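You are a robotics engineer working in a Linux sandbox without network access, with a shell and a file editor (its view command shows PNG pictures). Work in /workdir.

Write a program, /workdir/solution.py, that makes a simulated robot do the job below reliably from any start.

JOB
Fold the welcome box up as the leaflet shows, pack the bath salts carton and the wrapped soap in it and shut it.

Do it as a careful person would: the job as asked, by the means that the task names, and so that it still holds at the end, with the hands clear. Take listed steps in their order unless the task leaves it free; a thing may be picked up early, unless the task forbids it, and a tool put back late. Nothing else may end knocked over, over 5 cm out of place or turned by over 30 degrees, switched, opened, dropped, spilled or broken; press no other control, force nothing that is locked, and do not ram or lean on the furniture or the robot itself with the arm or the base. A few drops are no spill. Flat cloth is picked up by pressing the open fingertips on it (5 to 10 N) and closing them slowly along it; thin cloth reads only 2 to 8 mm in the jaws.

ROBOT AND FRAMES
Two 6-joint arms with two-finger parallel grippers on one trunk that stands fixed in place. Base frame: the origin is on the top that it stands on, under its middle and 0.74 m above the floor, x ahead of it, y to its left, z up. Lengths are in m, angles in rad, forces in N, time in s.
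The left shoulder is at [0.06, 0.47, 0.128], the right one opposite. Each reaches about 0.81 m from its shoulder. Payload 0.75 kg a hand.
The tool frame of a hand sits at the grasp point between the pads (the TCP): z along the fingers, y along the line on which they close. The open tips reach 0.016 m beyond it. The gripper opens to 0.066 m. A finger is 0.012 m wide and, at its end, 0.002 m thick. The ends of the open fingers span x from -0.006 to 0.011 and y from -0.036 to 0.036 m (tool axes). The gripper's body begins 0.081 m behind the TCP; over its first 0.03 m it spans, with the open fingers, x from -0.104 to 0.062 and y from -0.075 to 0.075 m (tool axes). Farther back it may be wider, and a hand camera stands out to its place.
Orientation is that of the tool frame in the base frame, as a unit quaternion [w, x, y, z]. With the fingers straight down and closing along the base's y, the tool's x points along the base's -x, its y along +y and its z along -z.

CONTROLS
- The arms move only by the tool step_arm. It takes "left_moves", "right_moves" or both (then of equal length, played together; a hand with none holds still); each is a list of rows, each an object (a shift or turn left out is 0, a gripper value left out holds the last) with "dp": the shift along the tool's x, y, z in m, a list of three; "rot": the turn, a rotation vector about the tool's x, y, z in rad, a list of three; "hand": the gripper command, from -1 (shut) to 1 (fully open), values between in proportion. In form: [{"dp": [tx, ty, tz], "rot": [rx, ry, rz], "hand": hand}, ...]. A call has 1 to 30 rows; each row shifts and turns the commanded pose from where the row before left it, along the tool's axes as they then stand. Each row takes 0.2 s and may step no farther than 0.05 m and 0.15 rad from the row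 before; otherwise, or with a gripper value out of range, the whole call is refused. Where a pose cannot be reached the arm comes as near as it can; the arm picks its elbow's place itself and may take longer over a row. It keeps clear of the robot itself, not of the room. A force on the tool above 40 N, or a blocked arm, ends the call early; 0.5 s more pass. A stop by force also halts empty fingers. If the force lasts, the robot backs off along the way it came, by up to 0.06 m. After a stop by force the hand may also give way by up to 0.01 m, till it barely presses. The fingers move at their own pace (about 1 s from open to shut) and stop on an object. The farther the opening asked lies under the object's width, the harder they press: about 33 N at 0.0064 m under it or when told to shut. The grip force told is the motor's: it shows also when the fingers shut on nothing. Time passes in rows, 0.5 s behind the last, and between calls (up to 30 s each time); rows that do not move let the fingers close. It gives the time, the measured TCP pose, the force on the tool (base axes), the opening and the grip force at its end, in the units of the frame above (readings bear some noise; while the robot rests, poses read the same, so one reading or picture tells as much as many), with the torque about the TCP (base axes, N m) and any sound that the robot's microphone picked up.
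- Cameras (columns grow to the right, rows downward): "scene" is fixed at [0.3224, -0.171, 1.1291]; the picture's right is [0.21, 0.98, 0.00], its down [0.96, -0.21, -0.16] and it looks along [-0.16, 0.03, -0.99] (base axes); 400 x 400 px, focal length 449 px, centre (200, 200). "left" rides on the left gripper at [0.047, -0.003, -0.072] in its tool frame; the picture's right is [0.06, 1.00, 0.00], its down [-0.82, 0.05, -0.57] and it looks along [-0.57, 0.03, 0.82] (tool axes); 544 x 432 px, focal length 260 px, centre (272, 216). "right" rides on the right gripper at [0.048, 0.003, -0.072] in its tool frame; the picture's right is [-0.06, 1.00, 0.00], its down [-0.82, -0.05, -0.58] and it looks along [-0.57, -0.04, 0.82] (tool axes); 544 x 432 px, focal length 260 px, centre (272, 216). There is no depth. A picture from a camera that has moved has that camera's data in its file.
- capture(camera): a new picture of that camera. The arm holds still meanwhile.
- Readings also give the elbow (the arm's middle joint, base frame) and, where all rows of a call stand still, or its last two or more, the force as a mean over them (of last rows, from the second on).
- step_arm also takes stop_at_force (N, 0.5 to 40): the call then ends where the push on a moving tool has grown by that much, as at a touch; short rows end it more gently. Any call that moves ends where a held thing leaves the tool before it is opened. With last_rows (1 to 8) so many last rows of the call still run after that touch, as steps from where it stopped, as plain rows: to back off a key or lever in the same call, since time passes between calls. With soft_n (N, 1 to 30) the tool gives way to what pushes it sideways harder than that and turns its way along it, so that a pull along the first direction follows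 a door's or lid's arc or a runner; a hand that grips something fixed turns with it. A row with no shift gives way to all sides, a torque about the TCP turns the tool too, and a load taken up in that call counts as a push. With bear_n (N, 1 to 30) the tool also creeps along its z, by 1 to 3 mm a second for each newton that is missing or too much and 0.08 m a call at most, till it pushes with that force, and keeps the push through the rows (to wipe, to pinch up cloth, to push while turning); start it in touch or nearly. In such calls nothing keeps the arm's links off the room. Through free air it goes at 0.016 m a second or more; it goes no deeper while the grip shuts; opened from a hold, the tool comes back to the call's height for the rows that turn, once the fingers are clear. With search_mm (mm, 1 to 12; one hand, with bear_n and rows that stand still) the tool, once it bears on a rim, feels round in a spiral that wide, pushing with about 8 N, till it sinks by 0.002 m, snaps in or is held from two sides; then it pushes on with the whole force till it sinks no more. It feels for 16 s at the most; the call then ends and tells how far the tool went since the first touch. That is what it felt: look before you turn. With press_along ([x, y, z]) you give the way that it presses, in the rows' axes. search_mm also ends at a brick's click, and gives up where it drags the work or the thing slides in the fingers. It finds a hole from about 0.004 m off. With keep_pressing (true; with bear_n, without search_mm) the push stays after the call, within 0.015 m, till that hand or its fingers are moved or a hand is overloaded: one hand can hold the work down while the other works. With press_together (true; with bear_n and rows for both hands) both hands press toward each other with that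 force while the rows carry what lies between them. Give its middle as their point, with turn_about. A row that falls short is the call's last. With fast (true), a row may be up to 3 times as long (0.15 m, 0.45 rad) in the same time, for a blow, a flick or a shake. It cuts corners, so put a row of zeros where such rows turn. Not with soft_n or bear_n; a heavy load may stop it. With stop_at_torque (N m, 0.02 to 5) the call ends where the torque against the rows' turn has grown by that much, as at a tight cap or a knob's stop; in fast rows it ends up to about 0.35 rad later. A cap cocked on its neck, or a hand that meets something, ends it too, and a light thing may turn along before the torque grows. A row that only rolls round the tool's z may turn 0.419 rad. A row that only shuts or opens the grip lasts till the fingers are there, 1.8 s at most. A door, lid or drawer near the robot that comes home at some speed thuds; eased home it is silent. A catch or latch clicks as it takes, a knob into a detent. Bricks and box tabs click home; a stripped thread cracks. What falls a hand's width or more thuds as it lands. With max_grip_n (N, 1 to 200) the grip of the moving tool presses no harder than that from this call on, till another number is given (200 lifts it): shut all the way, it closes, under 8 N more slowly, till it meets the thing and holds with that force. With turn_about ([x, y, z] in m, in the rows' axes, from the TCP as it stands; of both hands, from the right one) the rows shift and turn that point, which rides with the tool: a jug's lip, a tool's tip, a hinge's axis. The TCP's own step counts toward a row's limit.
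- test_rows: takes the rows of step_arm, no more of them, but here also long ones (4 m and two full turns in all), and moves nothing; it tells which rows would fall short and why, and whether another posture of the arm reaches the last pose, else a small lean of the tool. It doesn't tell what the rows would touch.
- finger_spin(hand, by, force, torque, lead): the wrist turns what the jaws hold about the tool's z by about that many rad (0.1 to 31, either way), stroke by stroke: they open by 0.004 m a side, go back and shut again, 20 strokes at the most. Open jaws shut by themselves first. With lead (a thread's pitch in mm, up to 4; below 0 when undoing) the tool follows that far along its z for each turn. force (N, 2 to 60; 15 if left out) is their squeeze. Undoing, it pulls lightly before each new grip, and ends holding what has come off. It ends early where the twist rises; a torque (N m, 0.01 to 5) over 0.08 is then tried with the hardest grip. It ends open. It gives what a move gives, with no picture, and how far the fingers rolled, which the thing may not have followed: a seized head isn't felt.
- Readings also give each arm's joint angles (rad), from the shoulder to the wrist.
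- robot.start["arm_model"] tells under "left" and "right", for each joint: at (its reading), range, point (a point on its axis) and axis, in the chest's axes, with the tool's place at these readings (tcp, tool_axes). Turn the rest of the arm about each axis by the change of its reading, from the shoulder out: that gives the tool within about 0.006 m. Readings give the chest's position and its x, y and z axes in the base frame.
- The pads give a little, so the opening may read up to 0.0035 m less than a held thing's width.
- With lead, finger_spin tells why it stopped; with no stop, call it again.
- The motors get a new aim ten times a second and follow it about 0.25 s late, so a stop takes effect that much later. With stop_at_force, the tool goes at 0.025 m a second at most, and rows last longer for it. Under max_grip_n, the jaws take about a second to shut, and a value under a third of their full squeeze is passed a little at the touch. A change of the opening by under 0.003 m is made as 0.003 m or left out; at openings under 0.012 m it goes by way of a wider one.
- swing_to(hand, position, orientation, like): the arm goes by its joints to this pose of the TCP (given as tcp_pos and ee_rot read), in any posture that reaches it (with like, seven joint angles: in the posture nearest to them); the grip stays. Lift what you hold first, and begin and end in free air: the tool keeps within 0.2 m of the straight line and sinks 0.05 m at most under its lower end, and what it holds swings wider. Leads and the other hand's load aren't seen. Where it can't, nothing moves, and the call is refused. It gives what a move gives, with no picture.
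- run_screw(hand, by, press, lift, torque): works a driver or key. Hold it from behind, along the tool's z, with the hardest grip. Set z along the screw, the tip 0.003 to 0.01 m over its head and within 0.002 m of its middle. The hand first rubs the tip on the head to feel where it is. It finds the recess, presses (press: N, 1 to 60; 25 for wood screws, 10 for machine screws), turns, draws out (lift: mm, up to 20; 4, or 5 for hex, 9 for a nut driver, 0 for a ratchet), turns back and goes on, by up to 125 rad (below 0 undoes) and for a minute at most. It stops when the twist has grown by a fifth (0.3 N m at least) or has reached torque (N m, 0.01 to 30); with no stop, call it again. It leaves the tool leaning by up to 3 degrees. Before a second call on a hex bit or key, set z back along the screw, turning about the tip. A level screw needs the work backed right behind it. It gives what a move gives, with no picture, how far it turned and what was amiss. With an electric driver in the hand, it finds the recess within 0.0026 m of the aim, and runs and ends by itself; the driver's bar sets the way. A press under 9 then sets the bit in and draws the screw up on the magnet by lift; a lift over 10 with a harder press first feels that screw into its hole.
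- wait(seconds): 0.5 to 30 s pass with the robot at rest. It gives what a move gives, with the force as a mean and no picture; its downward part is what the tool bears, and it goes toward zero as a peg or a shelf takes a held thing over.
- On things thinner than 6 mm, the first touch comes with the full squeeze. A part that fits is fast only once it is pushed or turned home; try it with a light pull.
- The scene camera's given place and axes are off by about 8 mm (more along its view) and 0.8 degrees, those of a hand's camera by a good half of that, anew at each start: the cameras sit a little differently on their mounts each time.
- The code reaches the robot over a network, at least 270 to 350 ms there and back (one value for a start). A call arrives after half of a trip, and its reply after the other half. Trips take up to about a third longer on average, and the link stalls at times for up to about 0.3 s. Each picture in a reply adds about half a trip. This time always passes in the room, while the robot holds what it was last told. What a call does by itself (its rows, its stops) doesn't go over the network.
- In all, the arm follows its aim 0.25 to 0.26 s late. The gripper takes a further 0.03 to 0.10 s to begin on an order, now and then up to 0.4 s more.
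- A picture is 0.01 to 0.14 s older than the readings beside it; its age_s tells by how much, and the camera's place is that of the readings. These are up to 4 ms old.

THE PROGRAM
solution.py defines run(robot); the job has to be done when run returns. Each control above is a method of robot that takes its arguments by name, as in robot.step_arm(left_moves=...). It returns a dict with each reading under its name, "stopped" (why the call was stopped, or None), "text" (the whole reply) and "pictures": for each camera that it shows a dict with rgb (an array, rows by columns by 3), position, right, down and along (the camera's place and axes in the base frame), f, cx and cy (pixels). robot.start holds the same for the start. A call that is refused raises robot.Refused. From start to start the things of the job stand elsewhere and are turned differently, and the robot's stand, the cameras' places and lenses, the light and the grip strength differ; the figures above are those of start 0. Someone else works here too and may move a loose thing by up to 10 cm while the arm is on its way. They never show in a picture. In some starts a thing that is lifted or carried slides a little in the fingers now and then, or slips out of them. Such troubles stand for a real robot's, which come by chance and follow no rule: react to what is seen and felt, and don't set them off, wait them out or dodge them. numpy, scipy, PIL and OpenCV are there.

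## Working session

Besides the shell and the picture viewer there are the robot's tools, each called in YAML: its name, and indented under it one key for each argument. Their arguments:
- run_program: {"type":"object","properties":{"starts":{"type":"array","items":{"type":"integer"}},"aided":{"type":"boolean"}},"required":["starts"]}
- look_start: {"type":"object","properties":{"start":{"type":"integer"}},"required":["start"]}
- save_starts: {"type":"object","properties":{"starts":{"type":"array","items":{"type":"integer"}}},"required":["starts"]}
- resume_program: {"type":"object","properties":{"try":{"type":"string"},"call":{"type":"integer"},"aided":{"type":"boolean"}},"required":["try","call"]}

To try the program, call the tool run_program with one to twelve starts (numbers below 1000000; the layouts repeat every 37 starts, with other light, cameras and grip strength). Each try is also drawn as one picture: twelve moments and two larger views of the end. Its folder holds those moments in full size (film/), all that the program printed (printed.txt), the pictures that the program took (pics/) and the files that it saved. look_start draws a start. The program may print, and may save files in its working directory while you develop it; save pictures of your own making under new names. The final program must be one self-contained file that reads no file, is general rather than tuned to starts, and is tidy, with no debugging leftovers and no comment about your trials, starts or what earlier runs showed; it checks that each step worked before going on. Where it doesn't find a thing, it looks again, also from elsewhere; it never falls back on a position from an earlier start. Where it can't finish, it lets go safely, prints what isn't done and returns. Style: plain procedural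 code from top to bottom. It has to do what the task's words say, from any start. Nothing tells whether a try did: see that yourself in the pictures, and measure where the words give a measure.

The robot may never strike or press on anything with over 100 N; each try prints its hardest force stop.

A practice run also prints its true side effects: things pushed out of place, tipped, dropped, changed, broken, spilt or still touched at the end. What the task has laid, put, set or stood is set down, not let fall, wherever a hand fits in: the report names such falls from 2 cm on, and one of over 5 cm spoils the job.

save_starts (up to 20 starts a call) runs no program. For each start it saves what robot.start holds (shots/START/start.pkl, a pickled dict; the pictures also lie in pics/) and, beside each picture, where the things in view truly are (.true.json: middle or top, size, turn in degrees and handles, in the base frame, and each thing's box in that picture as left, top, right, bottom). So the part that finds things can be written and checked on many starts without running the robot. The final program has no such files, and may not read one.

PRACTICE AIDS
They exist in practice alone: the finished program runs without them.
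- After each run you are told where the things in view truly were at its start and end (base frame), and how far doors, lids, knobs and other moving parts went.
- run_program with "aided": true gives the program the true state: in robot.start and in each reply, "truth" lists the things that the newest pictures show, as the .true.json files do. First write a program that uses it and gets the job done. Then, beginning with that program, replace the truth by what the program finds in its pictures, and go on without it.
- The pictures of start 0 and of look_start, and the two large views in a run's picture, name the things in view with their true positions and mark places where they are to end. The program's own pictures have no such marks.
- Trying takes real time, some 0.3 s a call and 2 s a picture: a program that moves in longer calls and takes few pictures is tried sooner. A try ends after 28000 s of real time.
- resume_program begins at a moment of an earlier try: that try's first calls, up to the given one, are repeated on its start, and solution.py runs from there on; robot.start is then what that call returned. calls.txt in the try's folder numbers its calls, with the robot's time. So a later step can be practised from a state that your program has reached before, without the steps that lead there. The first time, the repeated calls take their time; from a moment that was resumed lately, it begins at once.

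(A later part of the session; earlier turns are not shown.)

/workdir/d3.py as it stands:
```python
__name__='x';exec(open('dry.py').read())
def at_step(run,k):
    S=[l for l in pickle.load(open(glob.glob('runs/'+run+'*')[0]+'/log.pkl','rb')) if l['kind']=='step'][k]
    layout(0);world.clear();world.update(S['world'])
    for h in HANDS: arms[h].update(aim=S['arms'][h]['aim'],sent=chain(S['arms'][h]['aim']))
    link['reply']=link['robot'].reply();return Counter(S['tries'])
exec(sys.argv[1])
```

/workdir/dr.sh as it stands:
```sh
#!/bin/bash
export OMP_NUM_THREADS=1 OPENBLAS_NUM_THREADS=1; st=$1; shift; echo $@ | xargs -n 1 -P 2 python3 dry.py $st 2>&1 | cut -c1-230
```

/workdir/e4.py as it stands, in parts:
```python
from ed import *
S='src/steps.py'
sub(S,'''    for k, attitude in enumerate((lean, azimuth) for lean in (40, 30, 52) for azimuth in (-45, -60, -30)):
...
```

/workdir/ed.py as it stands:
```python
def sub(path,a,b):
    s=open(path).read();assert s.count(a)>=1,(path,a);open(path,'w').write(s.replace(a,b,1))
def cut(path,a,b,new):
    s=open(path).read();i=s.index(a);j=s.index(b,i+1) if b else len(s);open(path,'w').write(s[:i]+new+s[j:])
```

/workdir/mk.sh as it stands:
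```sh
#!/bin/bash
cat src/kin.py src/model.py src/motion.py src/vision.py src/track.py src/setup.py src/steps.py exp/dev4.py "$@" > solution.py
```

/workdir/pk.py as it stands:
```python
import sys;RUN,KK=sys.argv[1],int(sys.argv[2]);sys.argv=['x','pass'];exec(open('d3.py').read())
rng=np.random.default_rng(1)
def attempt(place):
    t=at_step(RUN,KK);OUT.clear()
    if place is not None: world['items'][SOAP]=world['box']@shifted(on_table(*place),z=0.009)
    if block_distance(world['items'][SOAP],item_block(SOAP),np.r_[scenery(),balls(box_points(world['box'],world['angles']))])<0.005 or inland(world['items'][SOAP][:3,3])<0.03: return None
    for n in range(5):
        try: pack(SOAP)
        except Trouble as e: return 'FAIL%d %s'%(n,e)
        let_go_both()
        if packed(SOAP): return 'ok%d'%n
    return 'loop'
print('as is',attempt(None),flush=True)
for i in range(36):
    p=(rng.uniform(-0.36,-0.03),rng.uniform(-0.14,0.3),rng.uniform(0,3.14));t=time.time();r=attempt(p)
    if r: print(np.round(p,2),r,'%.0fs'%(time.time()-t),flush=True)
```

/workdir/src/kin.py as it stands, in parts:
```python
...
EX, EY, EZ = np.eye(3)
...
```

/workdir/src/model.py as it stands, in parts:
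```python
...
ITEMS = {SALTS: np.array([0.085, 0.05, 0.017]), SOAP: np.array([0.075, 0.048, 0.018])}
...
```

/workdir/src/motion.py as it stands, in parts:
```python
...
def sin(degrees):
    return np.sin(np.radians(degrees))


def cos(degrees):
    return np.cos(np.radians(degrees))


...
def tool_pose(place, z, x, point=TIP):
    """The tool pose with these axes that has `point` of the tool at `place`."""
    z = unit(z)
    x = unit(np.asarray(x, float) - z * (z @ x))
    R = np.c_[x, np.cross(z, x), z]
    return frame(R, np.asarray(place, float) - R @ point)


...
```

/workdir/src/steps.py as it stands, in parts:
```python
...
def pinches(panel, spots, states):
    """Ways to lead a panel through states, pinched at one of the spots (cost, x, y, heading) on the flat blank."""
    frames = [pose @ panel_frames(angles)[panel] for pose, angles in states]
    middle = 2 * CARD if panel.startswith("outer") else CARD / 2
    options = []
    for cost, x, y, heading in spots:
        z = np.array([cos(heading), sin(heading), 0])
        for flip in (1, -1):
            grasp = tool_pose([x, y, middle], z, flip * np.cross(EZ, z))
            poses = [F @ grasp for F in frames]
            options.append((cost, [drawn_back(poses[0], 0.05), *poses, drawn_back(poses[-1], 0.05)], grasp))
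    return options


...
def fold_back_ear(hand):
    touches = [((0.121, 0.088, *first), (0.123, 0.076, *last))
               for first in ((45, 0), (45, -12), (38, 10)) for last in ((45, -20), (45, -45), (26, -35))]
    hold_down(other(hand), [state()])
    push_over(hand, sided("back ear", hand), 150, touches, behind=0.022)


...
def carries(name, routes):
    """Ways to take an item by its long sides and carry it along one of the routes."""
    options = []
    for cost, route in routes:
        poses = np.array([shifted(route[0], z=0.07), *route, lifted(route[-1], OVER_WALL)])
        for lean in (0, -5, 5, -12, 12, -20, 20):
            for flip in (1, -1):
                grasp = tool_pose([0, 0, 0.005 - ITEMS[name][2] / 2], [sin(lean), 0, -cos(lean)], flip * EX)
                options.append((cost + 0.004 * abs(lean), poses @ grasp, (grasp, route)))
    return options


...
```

```bash
cd /workdir && cat > e5.py <<'E'
from ed import *
S='src/steps.py'
cut(S,'        for lean in (0, -5, 5, -12, 12, -20, 20):','    return options','''        for lean, flip in product((0, -5, 5, -12, 12, -20, 20), (1, -1)):
            grasp = tool_pose([-0.006 * np.sign(lean), 0, 0.005 - ITEMS[name][2] / 2], [sin(lean), 0, -cos(lean)], flip * EX)
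            options.append((cost + 0.004 * abs(lean), poses @ grasp, (grasp, route)))
''')
E
python3 e5.py;  (timeout 560 python3 pk.py 069_start144 19 > v/pkA.txt 2>&1 &); timeout 560 python3 pk.py 069_start130 15 > v/pkB.txt 2>&1; sleep 15; paste v/pkA.txt v/pkB.txt | expand -t 80 | cut -c1-170
```

```text
as is ok0                                                                       as is ok0
[-0.35  0.19  1.69] ok0 2s                                                      [-0.19  0.28  0.45] ok0 2s
[-0.21 -0.08  1.27] ok0 2s                                                      [-0.25  0.21  0.95] ok0 2s
[-0.29 -0.02  2.36] ok0 2s                                                      [-0.29 -0.02  2.36] ok0 2s
[-0.27  0.07  3.08] ok0 3s                                                      [-0.27  0.07  3.08] ok0 2s
[-0.04  0.18  1.7 ] FAIL2 no room to pick up the wrapped soap 4s                [-0.04  0.18  1.7 ] ok3 12s
[-0.27 -0.07  3.05] ok0 2s                                                      [-0.27 -0.07  3.05] ok0 2s
[-0.19 -0.09  1.96] ok0 2s                                                      [-0.1   0.13  2.88] ok3 10s
[-0.1   0.13  2.88] ok3 6s                                                      [-0.35  0.09  1.44] ok0 2s
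[-0.35  0.09  1.44] ok0 2s                                                      [-0.16 -0.03  2.64] ok0 2s
[-0.34  0.14  2.68] ok0 2s                                                      [-0.19  0.08  2.36] ok1 4s
[-0.16 -0.03  2.64] ok0 2s                                                      [-0.31  0.22  2.15] ok0 2s
[-0.19  0.08  2.36] ok1 4s                                                      [-0.12  0.23  0.89] ok3 13s
[-0.31  0.22  2.15] FAIL2 no room to pick up the wrapped soap 6s                [-0.29  0.14  2.53] ok0 2s
[-0.3  -0.1   2.69] ok0 2s                                                      [-0.09  0.25  2.07] FAIL2 no room to pick up the wrapped soap 10s
[-0.08  0.25  1.48] FAIL2 no room to pick up the wrapped soap 4s                [-0.28  0.2   0.66] ok0 2s
[-0.27 -0.14  2.03] ok0 2s                                                      [-0.31  0.03  0.99] ok0 2s
[-0.12  0.23  0.89] ok3 8s                                                      [-0.13 -0.06  1.24] ok0 2s
[-0.29  0.14  2.53] ok0 2s                                                      [-0.36 -0.02  1.32] ok0 2s
[-0.35  0.16  2.89] ok0 2s                                                      [-0.33  0.14  1.19] ok0 2s
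[-0.09  0.25  2.07] ok3 7s                                                      [-0.12  0.15  1.35] ok3 12s
[-0.09 -0.11  2.59] ok0 2s                                                      [-0.07  0.14  2.54] ok3 9s
[-0.31  0.03  0.99] ok0 2s                                                      [-0.25  0.1   0.62] ok0 2s
[-0.13 -0.06  1.24] ok0 1s                                                      
[-0.33  0.14  1.19] ok0 2s                                                      
[-0.12  0.15  1.35] ok3 7s                                                      
[-0.07  0.14  2.54] ok3 5s                                                      
[-0.25  0.1   0.62] ok0 2s                                                      
```

```bash
cd /workdir && ./dr.sh - $(seq 0 36) > v/dry.txt; grep -v " L |" v/dry.txt | cut -c1-220; grep -c " L |" v/dry.txt; grep -o "be [lr]-[0-9.]*" v/dry.txt | sort | uniq -c | head; ./mk.sh
```

```text
    opt 4 room -0.07 things 10@1 card 18@24 [ 0.7 -0.   2.2 -1.7 -0.4 -1.2] [ 1.4  0.2  2.5  1.6 -0.1  1.3]
    opt 5 room -0.09 things 10@1 card 21@24 [ 0.7 -0.   2.  -0.3  0.1 -2.2] [1.3 0.2 2.4 1.9 0.5 0.5]
    opt 1 room -0.08 things -7@1 card 18@24 [ 0.6 -0.   2.2 -1.9 -0.6 -1.2] [ 1.4  0.2  2.5  1.6 -0.1  1.2]
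    opt 2 room -0.01 things -7@1 card 21@24 [ 0.6  0.   2.  -0.3  0.2 -2.1] [1.3 0.2 2.4 1.5 0.6 0.5]
30 RF[b 6,26] RF[w 31,23] RF(-5,-21,-124) RF FB(6,-14,-118) FB C(18,-0,-90) SF fe be fe be r-inf FAIL fold_back_ear push_over approach approach: no room for the right hand | 540s cpu 14
36
      1 be r-
```

```bash
cd /workdir && python3 d3.py "
for s in (30,33,9):
  layout(s);world['box']=station();world['items']={}
  for hand in HANDS:
   for B in (55,70):
    world['angles'].update(front=88,back=B,lid=4,**{'front ear+':83,'front ear-':83,'back ear+':0,'back ear-':0});side=side_of(hand);panel=sided('back ear',hand);angles=sweep(-24,150,8);s_=''
    card=balls(box_points(HERE,world['angles']))
    for first in ((45, 0), (45, -12), (38, 10),(36,-5),(30,0),(30,-15),(54,-10)):
        es=[]
        for last in ((45, -20), (45, -45), (26, -35)):
            way=pushing(panel,side,angles,(0.121,0.088,*first),(0.123,0.076,*last));way.insert(0,shifted(way[0],y=0.022));way.insert(0,drawn_back(way[0],0.05))
            es.append(plan(hand,[(0,way,None)],[state(**{panel: max(angle, 0)}) for angle in [0, 0, *angles]],NARROW)[0])
        s_+=' %s %.1f c%.0f|'%(first,max(es),1e3*min(block_distance(P,hand_blocks(NARROW),card) for P in lines(way[:2],0.004)))
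    print(s,hand[0],B,s_)
"
```

```text
30 l 55  (45, 0) -0.0 c9| (45, -12) -inf c6| (38, 10) 0.6 c10| (36, -5) 0.4 c7| (30, 0) 0.9 c0| (30, -15) 0.6 c1| (54, -10) 0.2 c7|
30 l 70  (45, 0) -inf c15| (45, -12) -inf c12| (38, 10) 0.5 c14| (36, -5) 0.3 c8| (30, 0) 0.0 c1| (30, -15) -inf c-3| (54, -10) 0.4 c12|
30 r 55  (45, 0) -inf c9| (45, -12) -inf c6| (38, 10) -inf c10| (36, -5) -inf c7| (30, 0) -inf c0| (30, -15) 0.5 c1| (54, -10) -0.0 c7|
30 r 70  (45, 0) -inf c15| (45, -12) -inf c12| (38, 10) -inf c14| (36, -5) 0.3 c8| (30, 0) -inf c-1| (30, -15) -inf c-3| (54, -10) 0.4 c12|
33 l 55  (45, 0) 0.1 c9| (45, -12) -inf c6| (38, 10) 0.7 c10| (36, -5) 0.5 c7| (30, 0) 1.0 c0| (30, -15) 0.7 c1| (54, -10) 0.1 c7|
33 l 70  (45, 0) -inf c15| (45, -12) -inf c12| (38, 10) 0.5 c14| (36, -5) 0.4 c8| (30, 0) 0.0 c1| (30, -15) -inf c-3| (54, -10) 0.3 c12|
33 r 55  (45, 0) 0.1 c9| (45, -12) -inf c6| (38, 10) 0.7 c10| (36, -5) 0.5 c7| (30, 0) 1.0 c0| (30, -15) 0.7 c1| (54, -10) 0.1 c7|
33 r 70  (45, 0) -inf c15| (45, -12) -inf c12| (38, 10) 0.5 c14| (36, -5) 0.4 c8| (30, 0) -inf c-1| (30, -15) -inf c-3| (54, -10) 0.3 c12|
9 l 55  (45, 0) 0.7 c9| (45, -12) 1.0 c6| (38, 10) -inf c10| (36, -5) 0.5 c7| (30, 0) 0.4 c0| (30, -15) 1.0 c1| (54, -10) 1.0 c7|
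9 l 70  (45, 0) 0.6 c15| (45, -12) 1.0 c12| (38, 10) -inf c14| (36, -5) 0.6 c8| (30, 0) -inf c-1| (30, -15) -inf c-3| (54, -10) 1.0 c12|
9 r 55  (45, 0) 0.7 c9| (45, -12) 1.0 c6| (38, 10) -inf c10| (36, -5) 0.5 c7| (30, 0) 0.4 c0| (30, -15) 1.0 c1| (54, -10) 1.0 c7|
9 r 70  (45, 0) 0.6 c15| (45, -12) 1.0 c12| (38, 10) -inf c14| (36, -5) 0.6 c8| (30, 0) 0.0 c1| (30, -15) -inf c-3| (54, -10) 1.0 c12|
```

```bash
cd /workdir && cat > e6.py <<'E'
from ed import *
S='src/steps.py'
sub(S,'''    touches = [((0.121, 0.088, *first), (0.123, 0.076, *last))
               for first in ((45, 0), (45, -12), (38, 10)) for last in ((45, -20), (45, -45), (26, -35))]
''','''    touches = [((0.123, 0.088, *first), (0.123, 0.076, *last))
               for first in ((45, 0), (38, 10), (54, -10), (36, -5), (34, -15)) for last in ((45, -20), (45, -45), (26, -35))]
''')
E
python3 e6.py; python3 d3.py "
rng=np.random.default_rng(0)
hold_down=lambda *a:None
class Got(Exception): pass
def approach(hand,options,states,gap):
    e,Q,lab=plan(hand,options,states,gap);raise Got('--' if Q is None else '%d:%.1f'%([o[2] is lab for o in options].index(True),e))
for s in (30,33,1,9):
  layout(s);world['items']={}
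  for hand in HANDS:
   s_=''
   for B in range(46,80,2):
    world['box']=station()@on_table(*rng.uniform(-1,1,3)*[0.008,0.008,0.05])
    world['angles'].update(front=88,back=B,lid=4,**{'front ear+':83,'front ear-':83,'back ear+':0,'back ear-':0})
    try: fold_back_ear(hand)
    except Got as g: s_+=' %s'%g
   print(s,hand[0],s_)
"; ./mk.sh
```

```text
30 l  5:0.6 5:0.4 5:0.5 5:0.6 5:0.3 5:0.5 5:0.5 5:0.4 7:0.3 5:0.4 5:0.4 5:0.4 7:0.3 5:0.2 7:0.2 7:0.3 7:0.3
30 r  7:-0.2 7:-0.1 7:0.2 7:0.2 14:-0.2 14:-0.2 14:-0.4 14:-0.3 14:-0.4 7:-0.0 7:-0.1 14:-0.1 7:0.2 7:0.3 14:-0.2 14:-0.3 7:0.4
33 l  5:0.7 5:0.5 5:0.6 5:0.7 5:0.4 5:0.7 5:0.4 5:0.5 5:0.5 5:0.4 5:0.5 5:0.4 5:0.4 5:0.2 5:0.1 7:0.3 7:0.1
33 r  5:0.6 5:0.6 5:0.5 5:0.7 5:0.6 5:0.5 5:0.4 5:0.5 5:0.6 5:0.3 5:0.4 5:0.5 5:0.4 5:0.2 7:0.1 7:0.2 7:0.2
1 l  5:0.5 5:0.5 5:0.7 5:0.5 5:0.4 5:0.7 5:0.4 5:0.6 5:0.4 5:0.4 5:0.5 5:0.3 5:0.3 5:0.2 5:0.1 7:0.1 7:0.1
1 r  5:0.5 5:0.7 5:0.5 5:0.6 5:0.4 5:0.4 5:0.7 5:0.6 5:0.5 5:0.5 5:0.5 5:0.3 5:0.4 5:0.2 5:0.1 7:0.3 7:0.1
9 l  6:0.5 0:0.8 12:0.6 0:0.7 6:0.7 0:0.9 0:0.9 0:0.8 0:0.8 7:0.8 1:0.8 7:0.8 7:0.7 7:0.7 7:0.6 7:0.7 7:0.7
9 r  12:0.6 12:0.6 12:0.6 0:1.0 6:0.6 0:0.8 6:0.8 6:0.7 13:0.6 7:0.8 7:0.8 7:0.8 7:0.7 7:0.7 1:0.9 7:0.7 1:0.8
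```

run_program:
  starts: [126,128,145,144,130,141,146,147,148,149,150,151]
  aided: true

```text
start 126: the program ran to its end; ended at 1214 s after 722 calls; force stops 0; side effects: none; picture: runs/071_start126/film.png
truly, at the start (base frame, m): welcome box middle [0.226, 0.029, 0.001], turned 79.0 degrees; bath salts carton middle [0.13, -0.264, 0.009], turned 49.0 degrees; welcome box inside top [0.222, 0.03, 0.002], turned 79.0 degrees; wrapped soap middle [0.008, -0.21, 0.009], turned 26.0 degrees; welcome box front wall middle [0.309, 0.014, 0.001], turned to 0.0 degrees (shut 90.0, open 0.0); welcome box right front ear middle [0.327, 0.12, 0.001], turned to -0.0 degrees (shut 90.0, open 0.0); welcome box left front ear middle [0.287, -0.092, 0.001], turned to -0.0 degrees (shut 90.0, open 0.0); welcome box right outer wall middle [0.247, 0.142, 0.001], turned to -0.0 degrees (shut 90.0, open 0.0); welcome box right wall top middle [0.253, 0.172, 0.001], turned to 0.0 degrees (shut 90.0, open 0.0); welcome box left outer wall middle [0.205, -0.083, 0.001], turned to -0.0 degrees (shut 90.0, open 0.0); welcome box right inner wall middle [0.259, 0.202, 0.001], turned to 0.0 degrees (shut 90.0, open 0.0); welcome box back wall middle [0.143, 0.045, 0.001], turned to -0.0 degrees (shut 90.0, open 0.0); welcome box left wall top middle [0.199, -0.114, 0.001], turned to 0.0 degrees (shut 90.0, open 0.0); welcome box right back ear middle [0.165, 0.151, 0.001], turned to 0.0 degrees (shut 90.0, open 0.0); welcome box left inner wall middle [0.193, -0.143, 0.001], turned to 0.0 degrees (shut 90.0, open 0.0); welcome box left back ear middle [0.125, -0.062, 0.001], turned to 0.0 degrees (shut 90.0, open 0.0)
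truly, at the end (base frame, m): welcome box middle [0.274, -0.022, 0.001], turned 88.0 degrees; welcome box left wall top middle [0.271, -0.106, 0.058], turned to 88.2 degrees (shut 90.0, open 0.0); welcome box right wall top middle [0.277, 0.062, 0.058], turned to 86.5 degrees (shut 90.0, open 0.0); welcome box left lid wing middle [0.272, -0.096, 0.035], turned to 98.7 degrees (shut 90.0, open 0.0); welcome box right lid wing middle [0.278, 0.052, 0.035], turned to 99.2 degrees (shut 90.0, open 0.0); welcome box left outer wall middle [0.271, -0.108, 0.03], turned to 89.5 degrees (shut 90.0, open 0.0); welcome box left inner wall middle [0.271, -0.103, 0.03], turned to 91.3 degrees (shut 90.0, open 0.0); welcome box right outer wall middle [0.277, 0.064, 0.03], turned to 89.6 degrees (shut 90.0, open 0.0); welcome box right inner wall middle [0.277, 0.059, 0.03], turned to 93.4 degrees (shut 90.0, open 0.0); welcome box lid middle [0.274, -0.022, 0.056], turned to 90.7 degrees (shut 90.0, open 0.0); welcome box front wall middle [0.33, -0.024, 0.029], turned to 89.4 degrees (shut 90.0, open 0.0); welcome box tuck flap middle [0.328, -0.024, 0.029], turned to 88.9 degrees (shut 90.0, open 0.0); welcome box back wall middle [0.219, -0.02, 0.03], turned to 91.0 degrees (shut 90.0, open 0.0)
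truly, parts that move: welcome box front wall turns from 90 (shut) to 0 (open) degrees: 0 at the start, -27.7 to 150.3 on the way, 89.4 at the end; welcome box right front ear turns from 90 (shut) to 0 (open) degrees: -0 at the start, -21.4 to 147.1 on the way, 89.5 at the end; welcome box left front ear turns from 90 (shut) to 0 (open) degrees: -0 at the start, -21.4 to 146.3 on the way, 89.5 at the end; welcome box right outer wall turns from 90 (shut) to 0 (open) degrees: -0 at the start, -2 to 90.4 on the way, 89.6 at the end; welcome box right wall top turns from 90 (shut) to 0 (open) degrees: 0 at the start, -0.6 to 92.5 on the way, 86.5 at the end; welcome box left outer wall turns from 90 (shut) to 0 (open) degrees: -0 at the start, -0.9 to 90.4 on the way, 89.5 at the end; welcome box right inner wall turns from 90 (shut) to 0 (open) degrees: 0 at the start, -0.7 to 108.3 on the way, 93.4 at the end; welcome box back wall turns from 90 (shut) to 0 (open) degrees: -0 at the start, -0 to 141 on the way, 91 at the end

start 128: the program ran to its end; ended at 382 s after 219 calls; force stops 0; side effects: none; picture: runs/071_start128/film.png
truly, at the start (base frame, m): welcome box middle [0.21, 0.074, 0.001], turned 77.0 degrees; bath salts carton middle [0.189, -0.228, 0.009], turned -24.0 degrees; welcome box inside top [0.206, 0.075, 0.002], turned 77.0 degrees; wrapped soap middle [0.049, -0.148, 0.009], turned -16.0 degrees; welcome box front wall middle [0.292, 0.056, 0.001], turned to 0.0 degrees (shut 90.0, open 0.0); welcome box right front ear middle [0.314, 0.161, 0.001], turned to -0.0 degrees (shut 90.0, open 0.0); welcome box left front ear middle [0.266, -0.049, 0.001], turned to -0.0 degrees (shut 90.0, open 0.0); welcome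 box right outer wall middle [0.235, 0.186, 0.001], turned to -0.0 degrees (shut 90.0, open 0.0); welcome box left outer wall middle [0.184, -0.037, 0.001], turned to -0.0 degrees (shut 90.0, open 0.0); welcome box right wall top middle [0.242, 0.216, 0.001], turned to 0.0 degrees (shut 90.0, open 0.0); welcome box left wall top middle [0.177, -0.067, 0.001], turned to 0.0 degrees (shut 90.0, open 0.0); welcome box right inner wall middle [0.249, 0.246, 0.001], turned to 0.0 degrees (shut 90.0, open 0.0); welcome box left inner wall middle [0.171, -0.097, 0.001], turned to 0.0 degrees (shut 90.0, open 0.0); welcome box back wall middle [0.127, 0.093, 0.001], turned to -0.0 degrees (shut 90.0, open 0.0); welcome box right back ear middle [0.153, 0.198, 0.001], turned to 0.0 degrees (shut 90.0, open 0.0); welcome box left back ear middle [0.105, -0.013, 0.001], turned to 0.0 degrees (shut 90.0, open 0.0)
truly, at the end (base frame, m): bath salts carton middle [0.101, -0.257, 0.009], turned -22.0 degrees; welcome box inside top [0.774, -0.306, -0.642], turned -125.0 degrees; wrapped soap middle [-0.011, -0.204, 0.009], turned -21.0 degrees
truly, parts that move: welcome box front wall turns from 90 (shut) to 0 (open) degrees: 0 at the start, -48.6 to 105.5 on the way, -48.6 at the end; welcome box right front ear turns from 90 (shut) to 0 (open) degrees: -0 at the start, -0 to 0.1 on the way, 0.1 at the end; welcome box left front ear turns from 90 (shut) to 0 (open) degrees: -0 at the start, -1.4 to -0 on the way, -0.5 at the end; welcome box right outer wall turns from 90 (shut) to 0 (open) degrees: -0 at the start, -0.9 to 0.1 on the way, -0.8 at the end; welcome box left outer wall turns from 90 (shut) to 0 (open) degrees: -0 at the start, -2.7 to 0.8 on the way, -2.2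 at the end; welcome box right wall top turns from 90 (shut) to 0 (open) degrees: 0 at the start, -0.1 to 0 on the way, -0.1 at the end; welcome box left wall top turns from 90 (shut) to 0 (open) degrees: 0 at the start, 0 to 0.2 on the way, 0.2 at the end; welcome box right inner wall turns from 90 (shut) to 0 (open) degrees: 0 at the start, 0 to 0 on the way, 0 at the end

start 145: the program ran to its end; ended at 1188 s after 690 calls; force stops 0; side effects: none; picture: runs/071_start145/film.png
truly, at the start (base frame, m): welcome box middle [0.155, 0.092, 0.001], turned 76.0 degrees; bath salts carton middle [0.157, -0.266, 0.009], turned 177.0 degrees; welcome box inside top [0.152, 0.093, 0.002], turned 76.0 degrees; wrapped soap middle [0.044, -0.201, 0.009], turned -11.0 degrees; welcome box front wall middle [0.237, 0.072, 0.001], turned to 0.0 degrees (shut 90.0, open 0.0); welcome box left front ear middle [0.21, -0.033, 0.001], turned to -0.0 degrees (shut 90.0, open 0.0); welcome box right front ear middle [0.262, 0.177, 0.001], turned to -0.0 degrees (shut 90.0, open 0.0); welcome box left outer wall middle [0.128, -0.02, 0.001], turned to -0.0 degrees (shut 90.0, open 0.0); welcome box right outer wall middle [0.183, 0.203, 0.001], turned to -0.0 degrees (shut 90.0, open 0.0); welcome box left wall top middle [0.121, -0.049, 0.001], turned to -0.0 degrees (shut 90.0, open 0.0); welcome box right wall top middle [0.19, 0.233, 0.001], turned to -0.0 degrees (shut 90.0, open 0.0); welcome box left inner wall middle [0.114, -0.079, 0.001], turned to -0.0 degrees (shut 90.0, open 0.0); welcome box right inner wall middle [0.197, 0.262, 0.001], turned to -0.0 degrees (shut 90.0, open 0.0); welcome box back wall middle [0.073, 0.112, 0.001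], turned to -0.0 degrees (shut 90.0, open 0.0); welcome box left back ear middle [0.049, 0.006, 0.001], turned to 0.0 degrees (shut 90.0, open 0.0); welcome box right back ear middle [0.1, 0.216, 0.001], turned to -0.0 degrees (shut 90.0, open 0.0)
truly, at the end (base frame, m): welcome box right wall top middle [0.256, 0.083, 0.058], turned to 86.5 degrees (shut 90.0, open 0.0); welcome box left wall top middle [0.269, -0.084, 0.058], turned to 88.1 degrees (shut 90.0, open 0.0); welcome box left lid wing middle [0.269, -0.075, 0.035], turned to 97.8 degrees (shut 90.0, open 0.0); welcome box right lid wing middle [0.257, 0.074, 0.035], turned to 98.2 degrees (shut 90.0, open 0.0); welcome box right outer wall middle [0.255, 0.085, 0.03], turned to 89.6 degrees (shut 90.0, open 0.0); welcome box left outer wall middle [0.269, -0.086, 0.03], turned to 89.5 degrees (shut 90.0, open 0.0); welcome box right inner wall middle [0.256, 0.081, 0.03], turned to 93.2 degrees (shut 90.0, open 0.0); welcome box left inner wall middle [0.269, -0.081, 0.03], turned to 91.2 degrees (shut 90.0, open 0.0); welcome box lid middle [0.262, 0.0, 0.056], turned to 91.0 degrees (shut 90.0, open 0.0); welcome box front wall middle [0.318, 0.004, 0.029], turned to 89.4 degrees (shut 90.0, open 0.0); welcome box tuck flap middle [0.316, 0.004, 0.029], turned to 88.6 degrees (shut 90.0, open 0.0); welcome box back wall middle [0.207, -0.005, 0.03], turned to 91.0 degrees (shut 90.0, open 0.0)
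truly, parts that move: welcome box front wall turns from 90 (shut) to 0 (open) degrees: 0 at the start, -26.6 to 151.4 on the way, 89.4 at the end; welcome box left front ear turns from 90 (shut) to 0 (open) degrees: -0 at the start, -24.8 to 146.7 on the way, 89.5 at the end; welcome box right front ear turns from 90 (shut) to 0 (open) degrees: -0 at the start, -24.7 to 147 on the way, 89.5 at the end; welcome box left outer wall turns from 90 (shut) to 0 (open) degrees: -0 at the start, -0.8 to 90.4 on the way, 89.5 at the end; welcome box right outer wall turns from 90 (shut) to 0 (open) degrees: -0 at the start, -2 to 90.4 on the way, 89.6 at the end; welcome box left wall top turns from 90 (shut) to 0 (open) degrees: -0 at the start, -0 to 103.9 on the way, 88.1 at the end; welcome box right wall top turns from 90 (shut) to 0 (open) degrees: -0 at the start, -0.7 to 92 on the way, 86.5 at the end; welcome box left inner wall turns from 90 (shut) to 0 (open) degrees: -0 at the start, -0 to 95.5 on the way, 91.2 at the end

start 144: the program ran to its end; ended at 1307 s after 795 calls; force stops 0; side effects: none; picture: runs/071_start144/film.png
truly, at the start (base frame, m): welcome box middle [0.028, -0.167, 0.001], turned -113.0 degrees; bath salts carton middle [0.07, 0.153, 0.009], turned 2.0 degrees; welcome box inside top [0.031, -0.169, 0.002], turned -113.0 degrees; wrapped soap middle [0.371, 0.151, 0.009], turned -140.0 degrees; leaflet middle [0.5, -0.201, 0.133], turned -94.0 degrees; welcome box left lid wing middle [0.222, -0.141, 0.001], turned to 0.0 degrees (shut 90.0, open 0.0); welcome box left back ear middle [0.146, -0.099, 0.001], turned to 0.0 degrees (shut 90.0, open 0.0); welcome box left inner wall middle [0.096, -0.005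, 0.001], turned to 0.0 degrees (shut 90.0, open 0.0); welcome box left wall top middle [0.084, -0.033, 0.001], turned to 0.0 degrees (shut 90.0, open 0.0); welcome box tuck flap middle [0.256, -0.263, 0.001], turned to -0.0 degrees (shut 90.0, open 0.0); welcome box left outer wall middle [0.072, -0.061, 0.001], turned to -0.0 degrees (shut 90.0, open 0.0); welcome box lid middle [0.182, -0.232, 0.001], turned to -0.0 degrees (shut 90.0, open 0.0); guest shampoo miniature middle [0.44, 0.25, 0.028], turned 171.0 degrees; welcome box back wall middle [0.106, -0.2, 0.001], turned to -0.0 degrees (shut 90.0, open 0.0); welcome box right lid wing middle [0.146, -0.324, 0.001], turned to 0.0 degrees (shut 90.0, open 0.0); welcome box left front ear middle [-0.007, -0.035, 0.001], turned to -0.0 degrees (shut 90.0, open 0.0)
truly, at the end (base frame, m): welcome box left wall top middle [0.187, 0.082, 0.058], turned to 84.3 degrees (shut 90.0, open 0.0); welcome box right wall top middle [0.185, -0.085, 0.058], turned to 88.1 degrees (shut 90.0, open 0.0); welcome box left lid wing middle [0.186, 0.073, 0.035], turned to 97.3 degrees (shut 90.0, open 0.0); welcome box right lid wing middle [0.184, -0.076, 0.035], turned to 99.0 degrees (shut 90.0, open 0.0); welcome box left outer wall middle [0.187, 0.084, 0.03], turned to 89.5 degrees (shut 90.0, open 0.0); welcome box left inner wall middle [0.187, 0.079, 0.031], turned to 94.9 degrees (shut 90.0, open 0.0); welcome box right outer wall middle [0.185, -0.088, 0.03], turned to 89.5 degrees (shut 90.0, open 0.0); welcome box right inner wall middle [0.185, -0.083, 0.03], turned to 91.6 degrees (shut 90.0, open 0.0); welcome box lid middle [0.186, -0.002, 0.056], turned to 90.9 degrees (shut 90.0, open 0.0); welcome box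 front wall middle [0.13, -0.001, 0.029], turned to 89.2 degrees (shut 90.0, open 0.0); welcome box back wall middle [0.242, -0.002, 0.03], turned to 91.2 degrees (shut 90.0, open 0.0); guest shampoo miniature middle [0.44, 0.25, 0.028], turned 171.0 degrees; leaflet middle [0.5, -0.201, 0.133], turned -94.0 degrees
truly, parts that move: welcome box left lid wing turns from 90 (shut) to 0 (open) degrees: 0 at the start, -1.2 to 172 on the way, 97.3 at the end; welcome box left back ear turns from 90 (shut) to 0 (open) degrees: 0 at the start, 0 to 149.6 on the way, 89.5 at the end; welcome box left inner wall turns from 90 (shut) to 0 (open) degrees: 0 at the start, 0 to 109.2 on the way, 94.9 at the end; welcome box left wall top turns from 90 (shut) to 0 (open) degrees: 0 at the start, 0 to 87.6 on the way, 84.3 at the end; welcome box tuck flap turns from 90 (shut) to 0 (open) degrees: -0 at the start, -7.2 to 120.4 on the way, 88.7 at the end; welcome box left outer wall turns from 90 (shut) to 0 (open) degrees: -0 at the start, -0.6 to 90.4 on the way, 89.5 at the end; welcome box lid turns from 90 (shut) to 0 (open) degrees: -0 at the start, -31.9 to 90.9 on the way, 90.9 at the end; welcome box back wall turns from 90 (shut) to 0 (open) degrees: -0 at the start, -0.3 to 141.8 on the way, 91.2 at the end

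start 130: the program ran to its end; ended at 1216 s after 713 calls; force stops 0; side effects: none; picture: runs/071_start130/film.png
truly, at the start (base frame, m): welcome box middle [0.198, 0.174, 0.001], turned 119.0 degrees; bath salts carton middle [0.239, -0.264, 0.009], turned 85.0 degrees; welcome box inside top [0.195, 0.172, 0.002], turned 119.0 degrees; wrapped soap middle [0.151, -0.193, 0.009], turned 14.0 degrees; welcome box front wall middle [0.272, 0.216, 0.001], turned to 0.0 degrees (shut 90.0, open 0.0); welcome box left front ear middle [0.324, 0.121, 0.001], turned to -0.0 degrees (shut 90.0, open 0.0); welcome box left inner wall middle [0.285, 0.022, 0.001], turned to 0.0 degrees (shut 90.0, open 0.0); welcome box left wall top middle [0.27, 0.048, 0.001], turned to 0.0 degrees (shut 90.0, open 0.0); welcome box left outer wall middle [0.255, 0.075, 0.001], turned to -0.0 degrees (shut 90.0, open 0.0); welcome box right front ear middle [0.217, 0.309, 0.001], turned to -0.0 degrees (shut 90.0, open 0.0); welcome box left back ear middle [0.179, 0.04, 0.001], turned to 0.0 degrees (shut 90.0, open 0.0); welcome box right outer wall middle [0.142, 0.274, 0.001], turned to -0.0 degrees (shut 90.0, open 0.0); welcome box left lid wing middle [0.099, 0.005, 0.001], turned to 0.0 degrees (shut 90.0, open 0.0); welcome box back wall middle [0.125, 0.133, 0.001], turned to -0.0 degrees (shut 90.0, open 0.0); welcome box right wall top middle [0.127, 0.301, 0.001], turned to 0.0 degrees (shut 90.0, open 0.0); welcome box right inner wall middle [0.112, 0.327, 0.001], turned to 0.0 degrees (shut 90.0, open 0.0)
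truly, at the end (base frame, m): welcome box right wall top middle [0.261, 0.072, 0.058], turned to 89.1 degrees (shut 90.0, open 0.0); welcome box left wall top middle [0.266, -0.095, 0.058], turned to 87.7 degrees (shut 90.0, open 0.0); welcome box right lid wing middle [0.263, 0.064, 0.035], turned to 96.3 degrees (shut 90.0, open 0.0); welcome box left lid wing middle [0.267, -0.086, 0.035], turned to 96.3 degrees (shut 90.0, open 0.0); welcome box right outer wall middle [0.261, 0.075, 0.03], turned to 89.5 degrees (shut 90.0, open 0.0); welcome box left outer wall middle [0.266, -0.097, 0.03], turned to 89.5 degrees (shut 90.0, open 0.0); welcome box right inner wall middle [0.262, 0.07, 0.03], turned to 90.7 degrees (shut 90.0, open 0.0); welcome box left inner wall middle [0.266, -0.092, 0.03], turned to 91.7 degrees (shut 90.0, open 0.0); welcome box lid middle [0.264, -0.011, 0.056], turned to 91.1 degrees (shut 90.0, open 0.0); welcome box front wall middle [0.32, -0.01, 0.029], turned to 89.4 degrees (shut 90.0, open 0.0)
truly, parts that move: welcome box front wall turns from 90 (shut) to 0 (open) degrees: 0 at the start, -24.4 to 151.7 on the way, 89.4 at the end; welcome box left front ear turns from 90 (shut) to 0 (open) degrees: -0 at the start, -25.6 to 146.4 on the way, 89.5 at the end; welcome box left inner wall turns from 90 (shut) to 0 (open) degrees: 0 at the start, 0 to 107.7 on the way, 91.7 at the end; welcome box left wall top turns from 90 (shut) to 0 (open) degrees: 0 at the start, -0.1 to 101.3 on the way, 87.7 at the end; welcome box left outer wall turns from 90 (shut) to 0 (open) degrees: -0 at the start, -0.5 to 90.4 on the way, 89.5 at the end; welcome box right front ear turns from 90 (shut) to 0 (open) degrees: -0 at the start, -25.6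 to 146 on the way, 89.5 at the end; welcome box left back ear turns from 90 (shut) to 0 (open) degrees: 0 at the start, 0 to 150.6 on the way, 89.5 at the end; welcome box right outer wall turns from 90 (shut) to 0 (open) degrees: -0 at the start, -1.4 to 90.4 on the way, 89.5 at the end

start 141: the program ran to its end; ended at 687 s after 271 calls; force stops 0; side effects: none; picture: runs/071_start141/film.png
truly, at the start (base frame, m): welcome box middle [0.027, -0.164, 0.001], turned -124.0 degrees; bath salts carton middle [0.12, 0.197, 0.009], turned 160.0 degrees; welcome box inside top [0.03, -0.166, 0.002], turned -124.0 degrees; wrapped soap middle [0.314, 0.083, 0.009], turned -20.0 degrees; leaflet middle [0.428, -0.211, 0.133], turned -85.0 degrees; welcome box left inner wall middle [0.125, -0.018, 0.001], turned to 0.0 degrees (shut 90.0, open 0.0); welcome box left lid wing middle [0.223, -0.177, 0.001], turned to 0.0 degrees (shut 90.0, open 0.0); welcome box left back ear middle [0.156, -0.121, 0.001], turned to 0.0 degrees (shut 90.0, open 0.0); guest shampoo miniature middle [0.39, 0.3, 0.028], turned 171.0 degrees; welcome box left wall top middle [0.108, -0.044, 0.001], turned to 0.0 degrees (shut 90.0, open 0.0); welcome box tuck flap middle [0.232, -0.303, 0.001], turned to -0.0 degrees (shut 90.0, open 0.0); welcome box left outer wall middle [0.091, -0.069, 0.001], turned to -0.0 degrees (shut 90.0, open 0.0); welcome box lid middle [0.166, -0.258, 0.001], turned to -0.0 degrees (shut 90.0, open 0.0); welcome box right lid wing middle [0.112, -0.341, 0.001], turned to 0.0 degrees (shut 90.0, open 0.0); welcome box left front ear middle [0.019, -0.028, 0.001], turned to -0.0 degrees (shut 90.0, open 0.0); welcome box back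 wall middle [0.097, -0.211, 0.001], turned to -0.0 degrees (shut 90.0, open 0.0)
truly, at the end (base frame, m): welcome box middle [0.063, -0.157, 0.001], turned -123.0 degrees; bath salts carton middle [0.061, 0.257, 0.009], turned 162.0 degrees; welcome box inside top [0.067, -0.16, 0.002], turned -123.0 degrees; wrapped soap middle [0.283, 0.292, 0.009], turned -19.0 degrees; welcome box right front ear middle [-0.055, -0.21, 0.023], turned to -0.0 degrees (shut 90.0, open 0.0); welcome box right wall top middle [-0.015, -0.28, 0.002], turned to 0.0 degrees (shut 90.0, open 0.0); welcome box right inner wall middle [-0.031, -0.305, 0.002], turned to -0.0 degrees (shut 90.0, open 0.0); welcome box right outer wall middle [0.002, -0.254, 0.001], turned to 0.6 degrees (shut 90.0, open 0.0); welcome box left front ear middle [0.062, -0.028, 0.023], turned to 1.2 degrees (shut 90.0, open 0.0); welcome box front wall middle [0.002, -0.119, 0.024], turned to 55.0 degrees (shut 90.0, open 0.0); welcome box left inner wall middle [0.158, -0.01, 0.001], turned to -0.1 degrees (shut 90.0, open 0.0); welcome box left wall top middle [0.142, -0.035, 0.001], turned to -0.1 degrees (shut 90.0, open 0.0); welcome box left outer wall middle [0.125, -0.061, 0.001], turned to 0.1 degrees (shut 90.0, open 0.0); welcome box right back ear middle [0.075, -0.293, 0.002], turned to 1.3 degrees (shut 90.0, open 0.0); welcome box back wall middle [0.135, -0.203, 0.001], turned to 0.0 degrees (shut 90.0, open 0.0); welcome box left back ear middle [0.191, -0.111, 0.001], turned to 0.8 degrees (shut 90.0, open 0.0)
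truly, parts that move: welcome box left inner wall turns from 90 (shut) to 0 (open) degrees: 0 at the start, -0.1 to 0 on the way, -0.1 at the end; welcome box left lid wing turns from 90 (shut) to 0 (open) degrees: 0 at the start, 0 to 0.3 on the way, 0.3 at the end; welcome box left back ear turns from 90 (shut) to 0 (open) degrees: 0 at the start, 0 to 0.8 on the way, 0.8 at the end; welcome box left wall top turns from 90 (shut) to 0 (open) degrees: 0 at the start, -0.1 to 0 on the way, -0.1 at the end; welcome box tuck flap turns from 90 (shut) to 0 (open) degrees: -0 at the start, -0 to -0 on the way, 0 at the end; welcome box left outer wall turns from 90 (shut) to 0 (open) degrees: -0 at the start, -0 to 0.3 on the way, 0.1 at the end; welcome box lid turns from 90 (shut) to 0 (open) degrees: -0 at the start, -0 to 0.1 on the way, 0.1 at the end; welcome box right lid wing turns from 90 (shut) to 0 (open) degrees: 0 at the start, 0 to 1.3 on the way, 1.3 at the end
front wall up: the bath salts carton is no longer where it was
back wall up: no room to fold the back wall
back wall up: no room to fold the back wall
back wall up: no room to fold the back wall
back wall up: no room to fold the back wall
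back wall up: no room to fold the back wall
back wall up: no room to fold the back wall
back wall up: no room to fold the back wall
back wall up: no room to fold the back wall
back wall up: no room to fold the back wall
back wall up: no room to fold the back wall
back wall up: no room to fold the back wall

start 146: the program ran to its end; ended at 1447 s after 870 calls; force stops 0; side effects: none; picture: runs/071_start146/film.png
truly, at the start (base frame, m): welcome box middle [0.093, -0.154, 0.001], turned -87.0 degrees; bath salts carton middle [0.433, 0.156, 0.009], turned -42.0 degrees; welcome box inside top [0.097, -0.154, 0.002], turned -87.0 degrees; wrapped soap middle [0.189, 0.133, 0.009], turned -84.0 degrees; leaflet middle [0.492, -0.232, 0.133], turned -89.0 degrees; welcome box tuck flap middle [0.341, -0.139, 0.001], turned to -0.0 degrees (shut 90.0, open 0.0); welcome box right lid wing middle [0.269, -0.243, 0.001], turned to 0.0 degrees (shut 90.0, open 0.0); welcome box lid middle [0.261, -0.144, 0.001], turned to -0.0 degrees (shut 90.0, open 0.0); welcome box right back ear middle [0.183, -0.257, 0.001], turned to 0.0 degrees (shut 90.0, open 0.0); welcome box left lid wing middle [0.257, -0.045, 0.001], turned to 0.0 degrees (shut 90.0, open 0.0); guest shampoo miniature middle [0.44, 0.25, 0.028], turned 171.0 degrees; welcome box back wall middle [0.178, -0.149, 0.001], turned to -0.0 degrees (shut 90.0, open 0.0); welcome box left back ear middle [0.169, -0.041, 0.001], turned to 0.0 degrees (shut 90.0, open 0.0); welcome box right outer wall middle [0.1, -0.268, 0.001], turned to -0.0 degrees (shut 90.0, open 0.0); welcome box right wall top middle [0.102, -0.299, 0.001], turned to 0.0 degrees (shut 90.0, open 0.0);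 welcome box right inner wall middle [0.104, -0.329, 0.001], turned to 0.0 degrees (shut 90.0, open 0.0)
truly, at the end (base frame, m): welcome box left wall top middle [0.181, 0.079, 0.058], turned to 89.4 degrees (shut 90.0, open 0.0); welcome box right wall top middle [0.183, -0.088, 0.058], turned to 89.0 degrees (shut 90.0, open 0.0); welcome box left lid wing middle [0.18, 0.07, 0.035], turned to 97.3 degrees (shut 90.0, open 0.0); welcome box left outer wall middle [0.181, 0.082, 0.03], turned to 89.6 degrees (shut 90.0, open 0.0); welcome box right lid wing middle [0.182, -0.079, 0.035], turned to 97.1 degrees (shut 90.0, open 0.0); welcome box left inner wall middle [0.181, 0.077, 0.03], turned to 90.6 degrees (shut 90.0, open 0.0); welcome box right outer wall middle [0.184, -0.09, 0.03], turned to 89.5 degrees (shut 90.0, open 0.0); welcome box right inner wall middle [0.183, -0.085, 0.03], turned to 90.4 degrees (shut 90.0, open 0.0); welcome box lid middle [0.182, -0.004, 0.056], turned to 90.9 degrees (shut 90.0, open 0.0); welcome box front wall middle [0.126, -0.005, 0.029], turned to 89.2 degrees (shut 90.0, open 0.0); welcome box back wall middle [0.238, -0.004, 0.03], turned to 91.2 degrees (shut 90.0, open 0.0); guest shampoo miniature middle [0.44, 0.25, 0.028], turned 171.0 degrees; leaflet middle [0.492, -0.232, 0.133], turned -89.0 degrees
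truly, parts that move: welcome box tuck flap turns from 90 (shut) to 0 (open) degrees: -0 at the start, -2.3 to 121.7 on the way, 88.7 at the end; welcome box right lid wing turns from 90 (shut) to 0 (open) degrees: 0 at the start, -0.4 to 169 on the way, 97.1 at the end; welcome box lid turns from 90 (shut) to 0 (open) degrees: -0 at the start, -25.7 to 90.9 on the way, 90.9 at the end; welcome box right back ear turns from 90 (shut) to 0 (open) degrees: 0 at the start, -0.2 to 145.8 on the way, 89.5 at the end; welcome box left lid wing turns from 90 (shut) to 0 (open) degrees: 0 at the start, -2.3 to 169.1 on the way, 97.3 at the end; welcome box back wall turns from 90 (shut) to 0 (open) degrees: -0 at the start, -0.1 to 140.4 on the way, 91.2 at the end; welcome box left back ear turns from 90 (shut) to 0 (open) degrees: 0 at the start, -0.8 to 145.1 on the way, 89.5 at the end; welcome box right outer wall turns from 90 (shut) to 0 (open) degrees: -0 at the start, -12 to 90.4 on the way, 89.5 at the end
wrapped soap packed: the wrapped soap is no longer where it was

start 147: the program ran to its end; ended at 1499 s after 877 calls; force stops 0; side effects: none; picture: runs/071_start147/film.png
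truly, at the start (base frame, m): welcome box middle [0.095, -0.209, 0.001], turned -73.0 degrees; bath salts carton middle [0.349, 0.031, 0.009], turned -178.0 degrees; welcome box inside top [0.099, -0.208, 0.002], turned -73.0 degrees; wrapped soap middle [0.305, 0.173, 0.009], turned -46.0 degrees; guest shampoo miniature middle [0.44, 0.25, 0.028], turned 171.0 degrees; welcome box right lid wing middle [0.286, -0.253, 0.001], turned to 0.0 degrees (shut 90.0, open 0.0); welcome box right back ear middle [0.206, -0.288, 0.001], turned to 0.0 degrees (shut 90.0, open 0.0); leaflet middle [0.504, -0.237, 0.133], turned -94.0 degrees; welcome box right inner wall middle [0.147, -0.377, 0.001], turned to 0.0 degrees (shut 90.0, open 0.0); welcome box right outer wall middle [0.129, -0.318, 0.001], turned to -0.0 degrees (shut 90.0, open 0.0); welcome box lid middle [0.256, -0.16, 0.001], turned to -0.0 degrees (shut 90.0, open 0.0); welcome box back wall middle [0.176, -0.184, 0.001], turned to -0.0 degrees (shut 90.0, open 0.0); welcome box tuck flap middle [0.332, -0.136, 0.001], turned to -0.0 degrees (shut 90.0, open 0.0); welcome box right front ear middle [0.048, -0.336, 0.001], turned to -0.0 degrees (shut 90.0, open 0.0); welcome box left lid wing middle [0.228, -0.065, 0.001], turned to 0.0 degrees (shut 90.0, open 0.0); welcome box front wall middle [0.015, -0.233, 0.001], turned to 0.0 degrees (shut 90.0, open 0.0)
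truly, at the end (base frame, m): welcome box left wall top middle [0.188, 0.084, 0.058], turned to 90.0 degrees (shut 90.0, open 0.0); welcome box right wall top middle [0.184, -0.084, 0.058], turned to 88.0 degrees (shut 90.0, open 0.0); welcome box left lid wing middle [0.187, 0.075, 0.035], turned to 97.6 degrees (shut 90.0, open 0.0); welcome box left outer wall middle [0.188, 0.086, 0.03], turned to 89.5 degrees (shut 90.0, open 0.0); welcome box left inner wall middle [0.188, 0.081, 0.03], turned to 89.9 degrees (shut 90.0, open 0.0); welcome box right lid wing middle [0.183, -0.075, 0.035], turned to 97.8 degrees (shut 90.0, open 0.0); welcome box right outer wall middle [0.184, -0.086, 0.03], turned to 89.5 degrees (shut 90.0, open 0.0); welcome box right inner wall middle [0.184, -0.081, 0.03], turned to 91.5 degrees (shut 90.0, open 0.0); welcome box lid middle [0.186, 0.0, 0.056], turned to 91.0 degrees (shut 90.0, open 0.0); welcome box front wall middle [0.13, 0.001, 0.029], turned to 89.3 degrees (shut 90.0, open 0.0); welcome box back wall middle [0.242, -0.002, 0.03], turned to 91.1 degrees (shut 90.0, open 0.0); guest shampoo miniature middle [0.44, 0.25, 0.028], turned 171.0 degrees; leaflet middle [0.504, -0.237, 0.133], turned -94.0 degrees
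truly, parts that move: welcome box right lid wing turns from 90 (shut) to 0 (open) degrees: 0 at the start, -0.6 to 170.1 on the way, 97.8 at the end; welcome box right back ear turns from 90 (shut) to 0 (open) degrees: 0 at the start, -0.5 to 149.3 on the way, 89.5 at the end; welcome box right inner wall turns from 90 (shut) to 0 (open) degrees: 0 at the start, -4 to 105.8 on the way, 91.5 at the end; welcome box right outer wall turns from 90 (shut) to 0 (open) degrees: -0 at the start, -8.1 to 90.4 on the way, 89.5 at the end; welcome box lid turns from 90 (shut) to 0 (open) degrees: -0 at the start, -26.1 to 91 on the way, 91 at the end; welcome box back wall turns from 90 (shut) to 0 (open) degrees: -0 at the start, -0.2 to 140.9 on the way, 91.1 at the end; welcome box tuck flap turns from 90 (shut) to 0 (open) degrees: -0 at the start, -0.2 to 121.3 on the way, 88.6 at the end; welcome box right front ear turns from 90 (shut) to 0 (open) degrees: -0 at the start, -28.1 to 147.1 on the way, 89.5 at the end
wrapped soap packed: the wrapped soap is no longer where it was
wrapped soap packed: the wrapped soap is no longer where it was

start 148: the program ran to its end; ended at 1182 s after 720 calls; force stops 0; side effects: none; picture: runs/071_start148/film.png
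truly, at the start (base frame, m): welcome box middle [0.183, -0.03, 0.001], turned 121.0 degrees; bath salts carton middle [0.207, -0.296, 0.009], turned -178.0 degrees; welcome box inside top [0.18, -0.032, 0.002], turned 121.0 degrees; wrapped soap middle [0.03, -0.296, 0.009], turned -167.0 degrees; welcome box left inner wall middle [0.272, -0.181, 0.001], turned to 0.0 degrees (shut 90.0, open 0.0); welcome box left wall top middle [0.257, -0.155, 0.001], turned to 0.0 degrees (shut 90.0, open 0.0); welcome box left back ear middle [0.167, -0.165, 0.001], turned to 0.0 degrees (shut 90.0, open 0.0); welcome box left outer wall middle [0.241, -0.129, 0.001], turned to -0.0 degrees (shut 90.0, open 0.0); welcome box left lid wing middle [0.087, -0.201, 0.001], turned to 0.0 degrees (shut 90.0, open 0.0); welcome box left front ear middle [0.309, -0.081, 0.001], turned to -0.0 degrees (shut 90.0, open 0.0); welcome box back wall middle [0.11, -0.073, 0.001], turned to -0.0 degrees (shut 90.0, open 0.0); welcome box lid middle [0.039, -0.115, 0.001], turned to -0.0 degrees (shut 90.0, open 0.0); welcome box tuck flap middle [-0.03, -0.156, 0.001], turned to -0.0 degrees (shut 90.0, open 0.0)
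truly, at the end (base frame, m): welcome box right wall top middle [0.254, 0.086, 0.058], turned to 84.8 degrees (shut 90.0, open 0.0); welcome box left wall top middle [0.259, -0.082, 0.058], turned to 88.8 degrees (shut 90.0, open 0.0); welcome box right lid wing middle [0.255, 0.076, 0.035], turned to 99.0 degrees (shut 90.0, open 0.0); welcome box left lid wing middle [0.259, -0.072, 0.035], turned to 97.9 degrees (shut 90.0, open 0.0); welcome box right outer wall middle [0.254, 0.088, 0.03], turned to 89.5 degrees (shut 90.0, open 0.0); welcome box left outer wall middle [0.259, -0.084, 0.03], turned to 89.5 degrees (shut 90.0, open 0.0); welcome box right inner wall middle [0.254, 0.083, 0.03], turned to 94.4 degrees (shut 90.0, open 0.0); welcome box left inner wall middle [0.259, -0.079, 0.03], turned to 90.8 degrees (shut 90.0, open 0.0); welcome box lid middle [0.256, 0.002, 0.056], turned to 91.0 degrees (shut 90.0, open 0.0); welcome box front wall middle [0.313, 0.004, 0.029], turned to 89.3 degrees (shut 90.0, open 0.0); welcome box tuck flap middle [0.311, 0.004, 0.028], turned to 88.5 degrees (shut 90.0, open 0.0); welcome box back wall middle [0.201, 0.0, 0.03], turned to 91.1 degrees (shut 90.0, open 0.0)
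truly, parts that move: welcome box left inner wall turns from 90 (shut) to 0 (open) degrees: 0 at the start, 0 to 107.7 on the way, 90.8 at the end; welcome box left wall top turns from 90 (shut) to 0 (open) degrees: 0 at the start, 0 to 101.3 on the way, 88.8 at the end; welcome box left back ear turns from 90 (shut) to 0 (open) degrees: 0 at the start, 0 to 148.4 on the way, 89.5 at the end; welcome box left outer wall turns from 90 (shut) to 0 (open) degrees: -0 at the start, -0.4 to 90.4 on the way, 89.5 at the end; welcome box left lid wing turns from 90 (shut) to 0 (open) degrees: 0 at the start, -0.2 to 170.6 on the way, 97.9 at the end; welcome box left front ear turns from 90 (shut) to 0 (open) degrees: -0 at the start, -20.7 to 147.2 on the way, 89.5 at the end; welcome box back wall turns from 90 (shut) to 0 (open) degrees: -0 at the start, -0.1 to 140.9 on the way, 91.1 at the end; welcome box lid turns from 90 (shut) to 0 (open) degrees: -0 at the start, -25 to 91 on the way, 91 at the end

start 149: the program ran to its end; ended at 1323 s after 812 calls; force stops 0; side effects: none; picture: runs/071_start149/film.png
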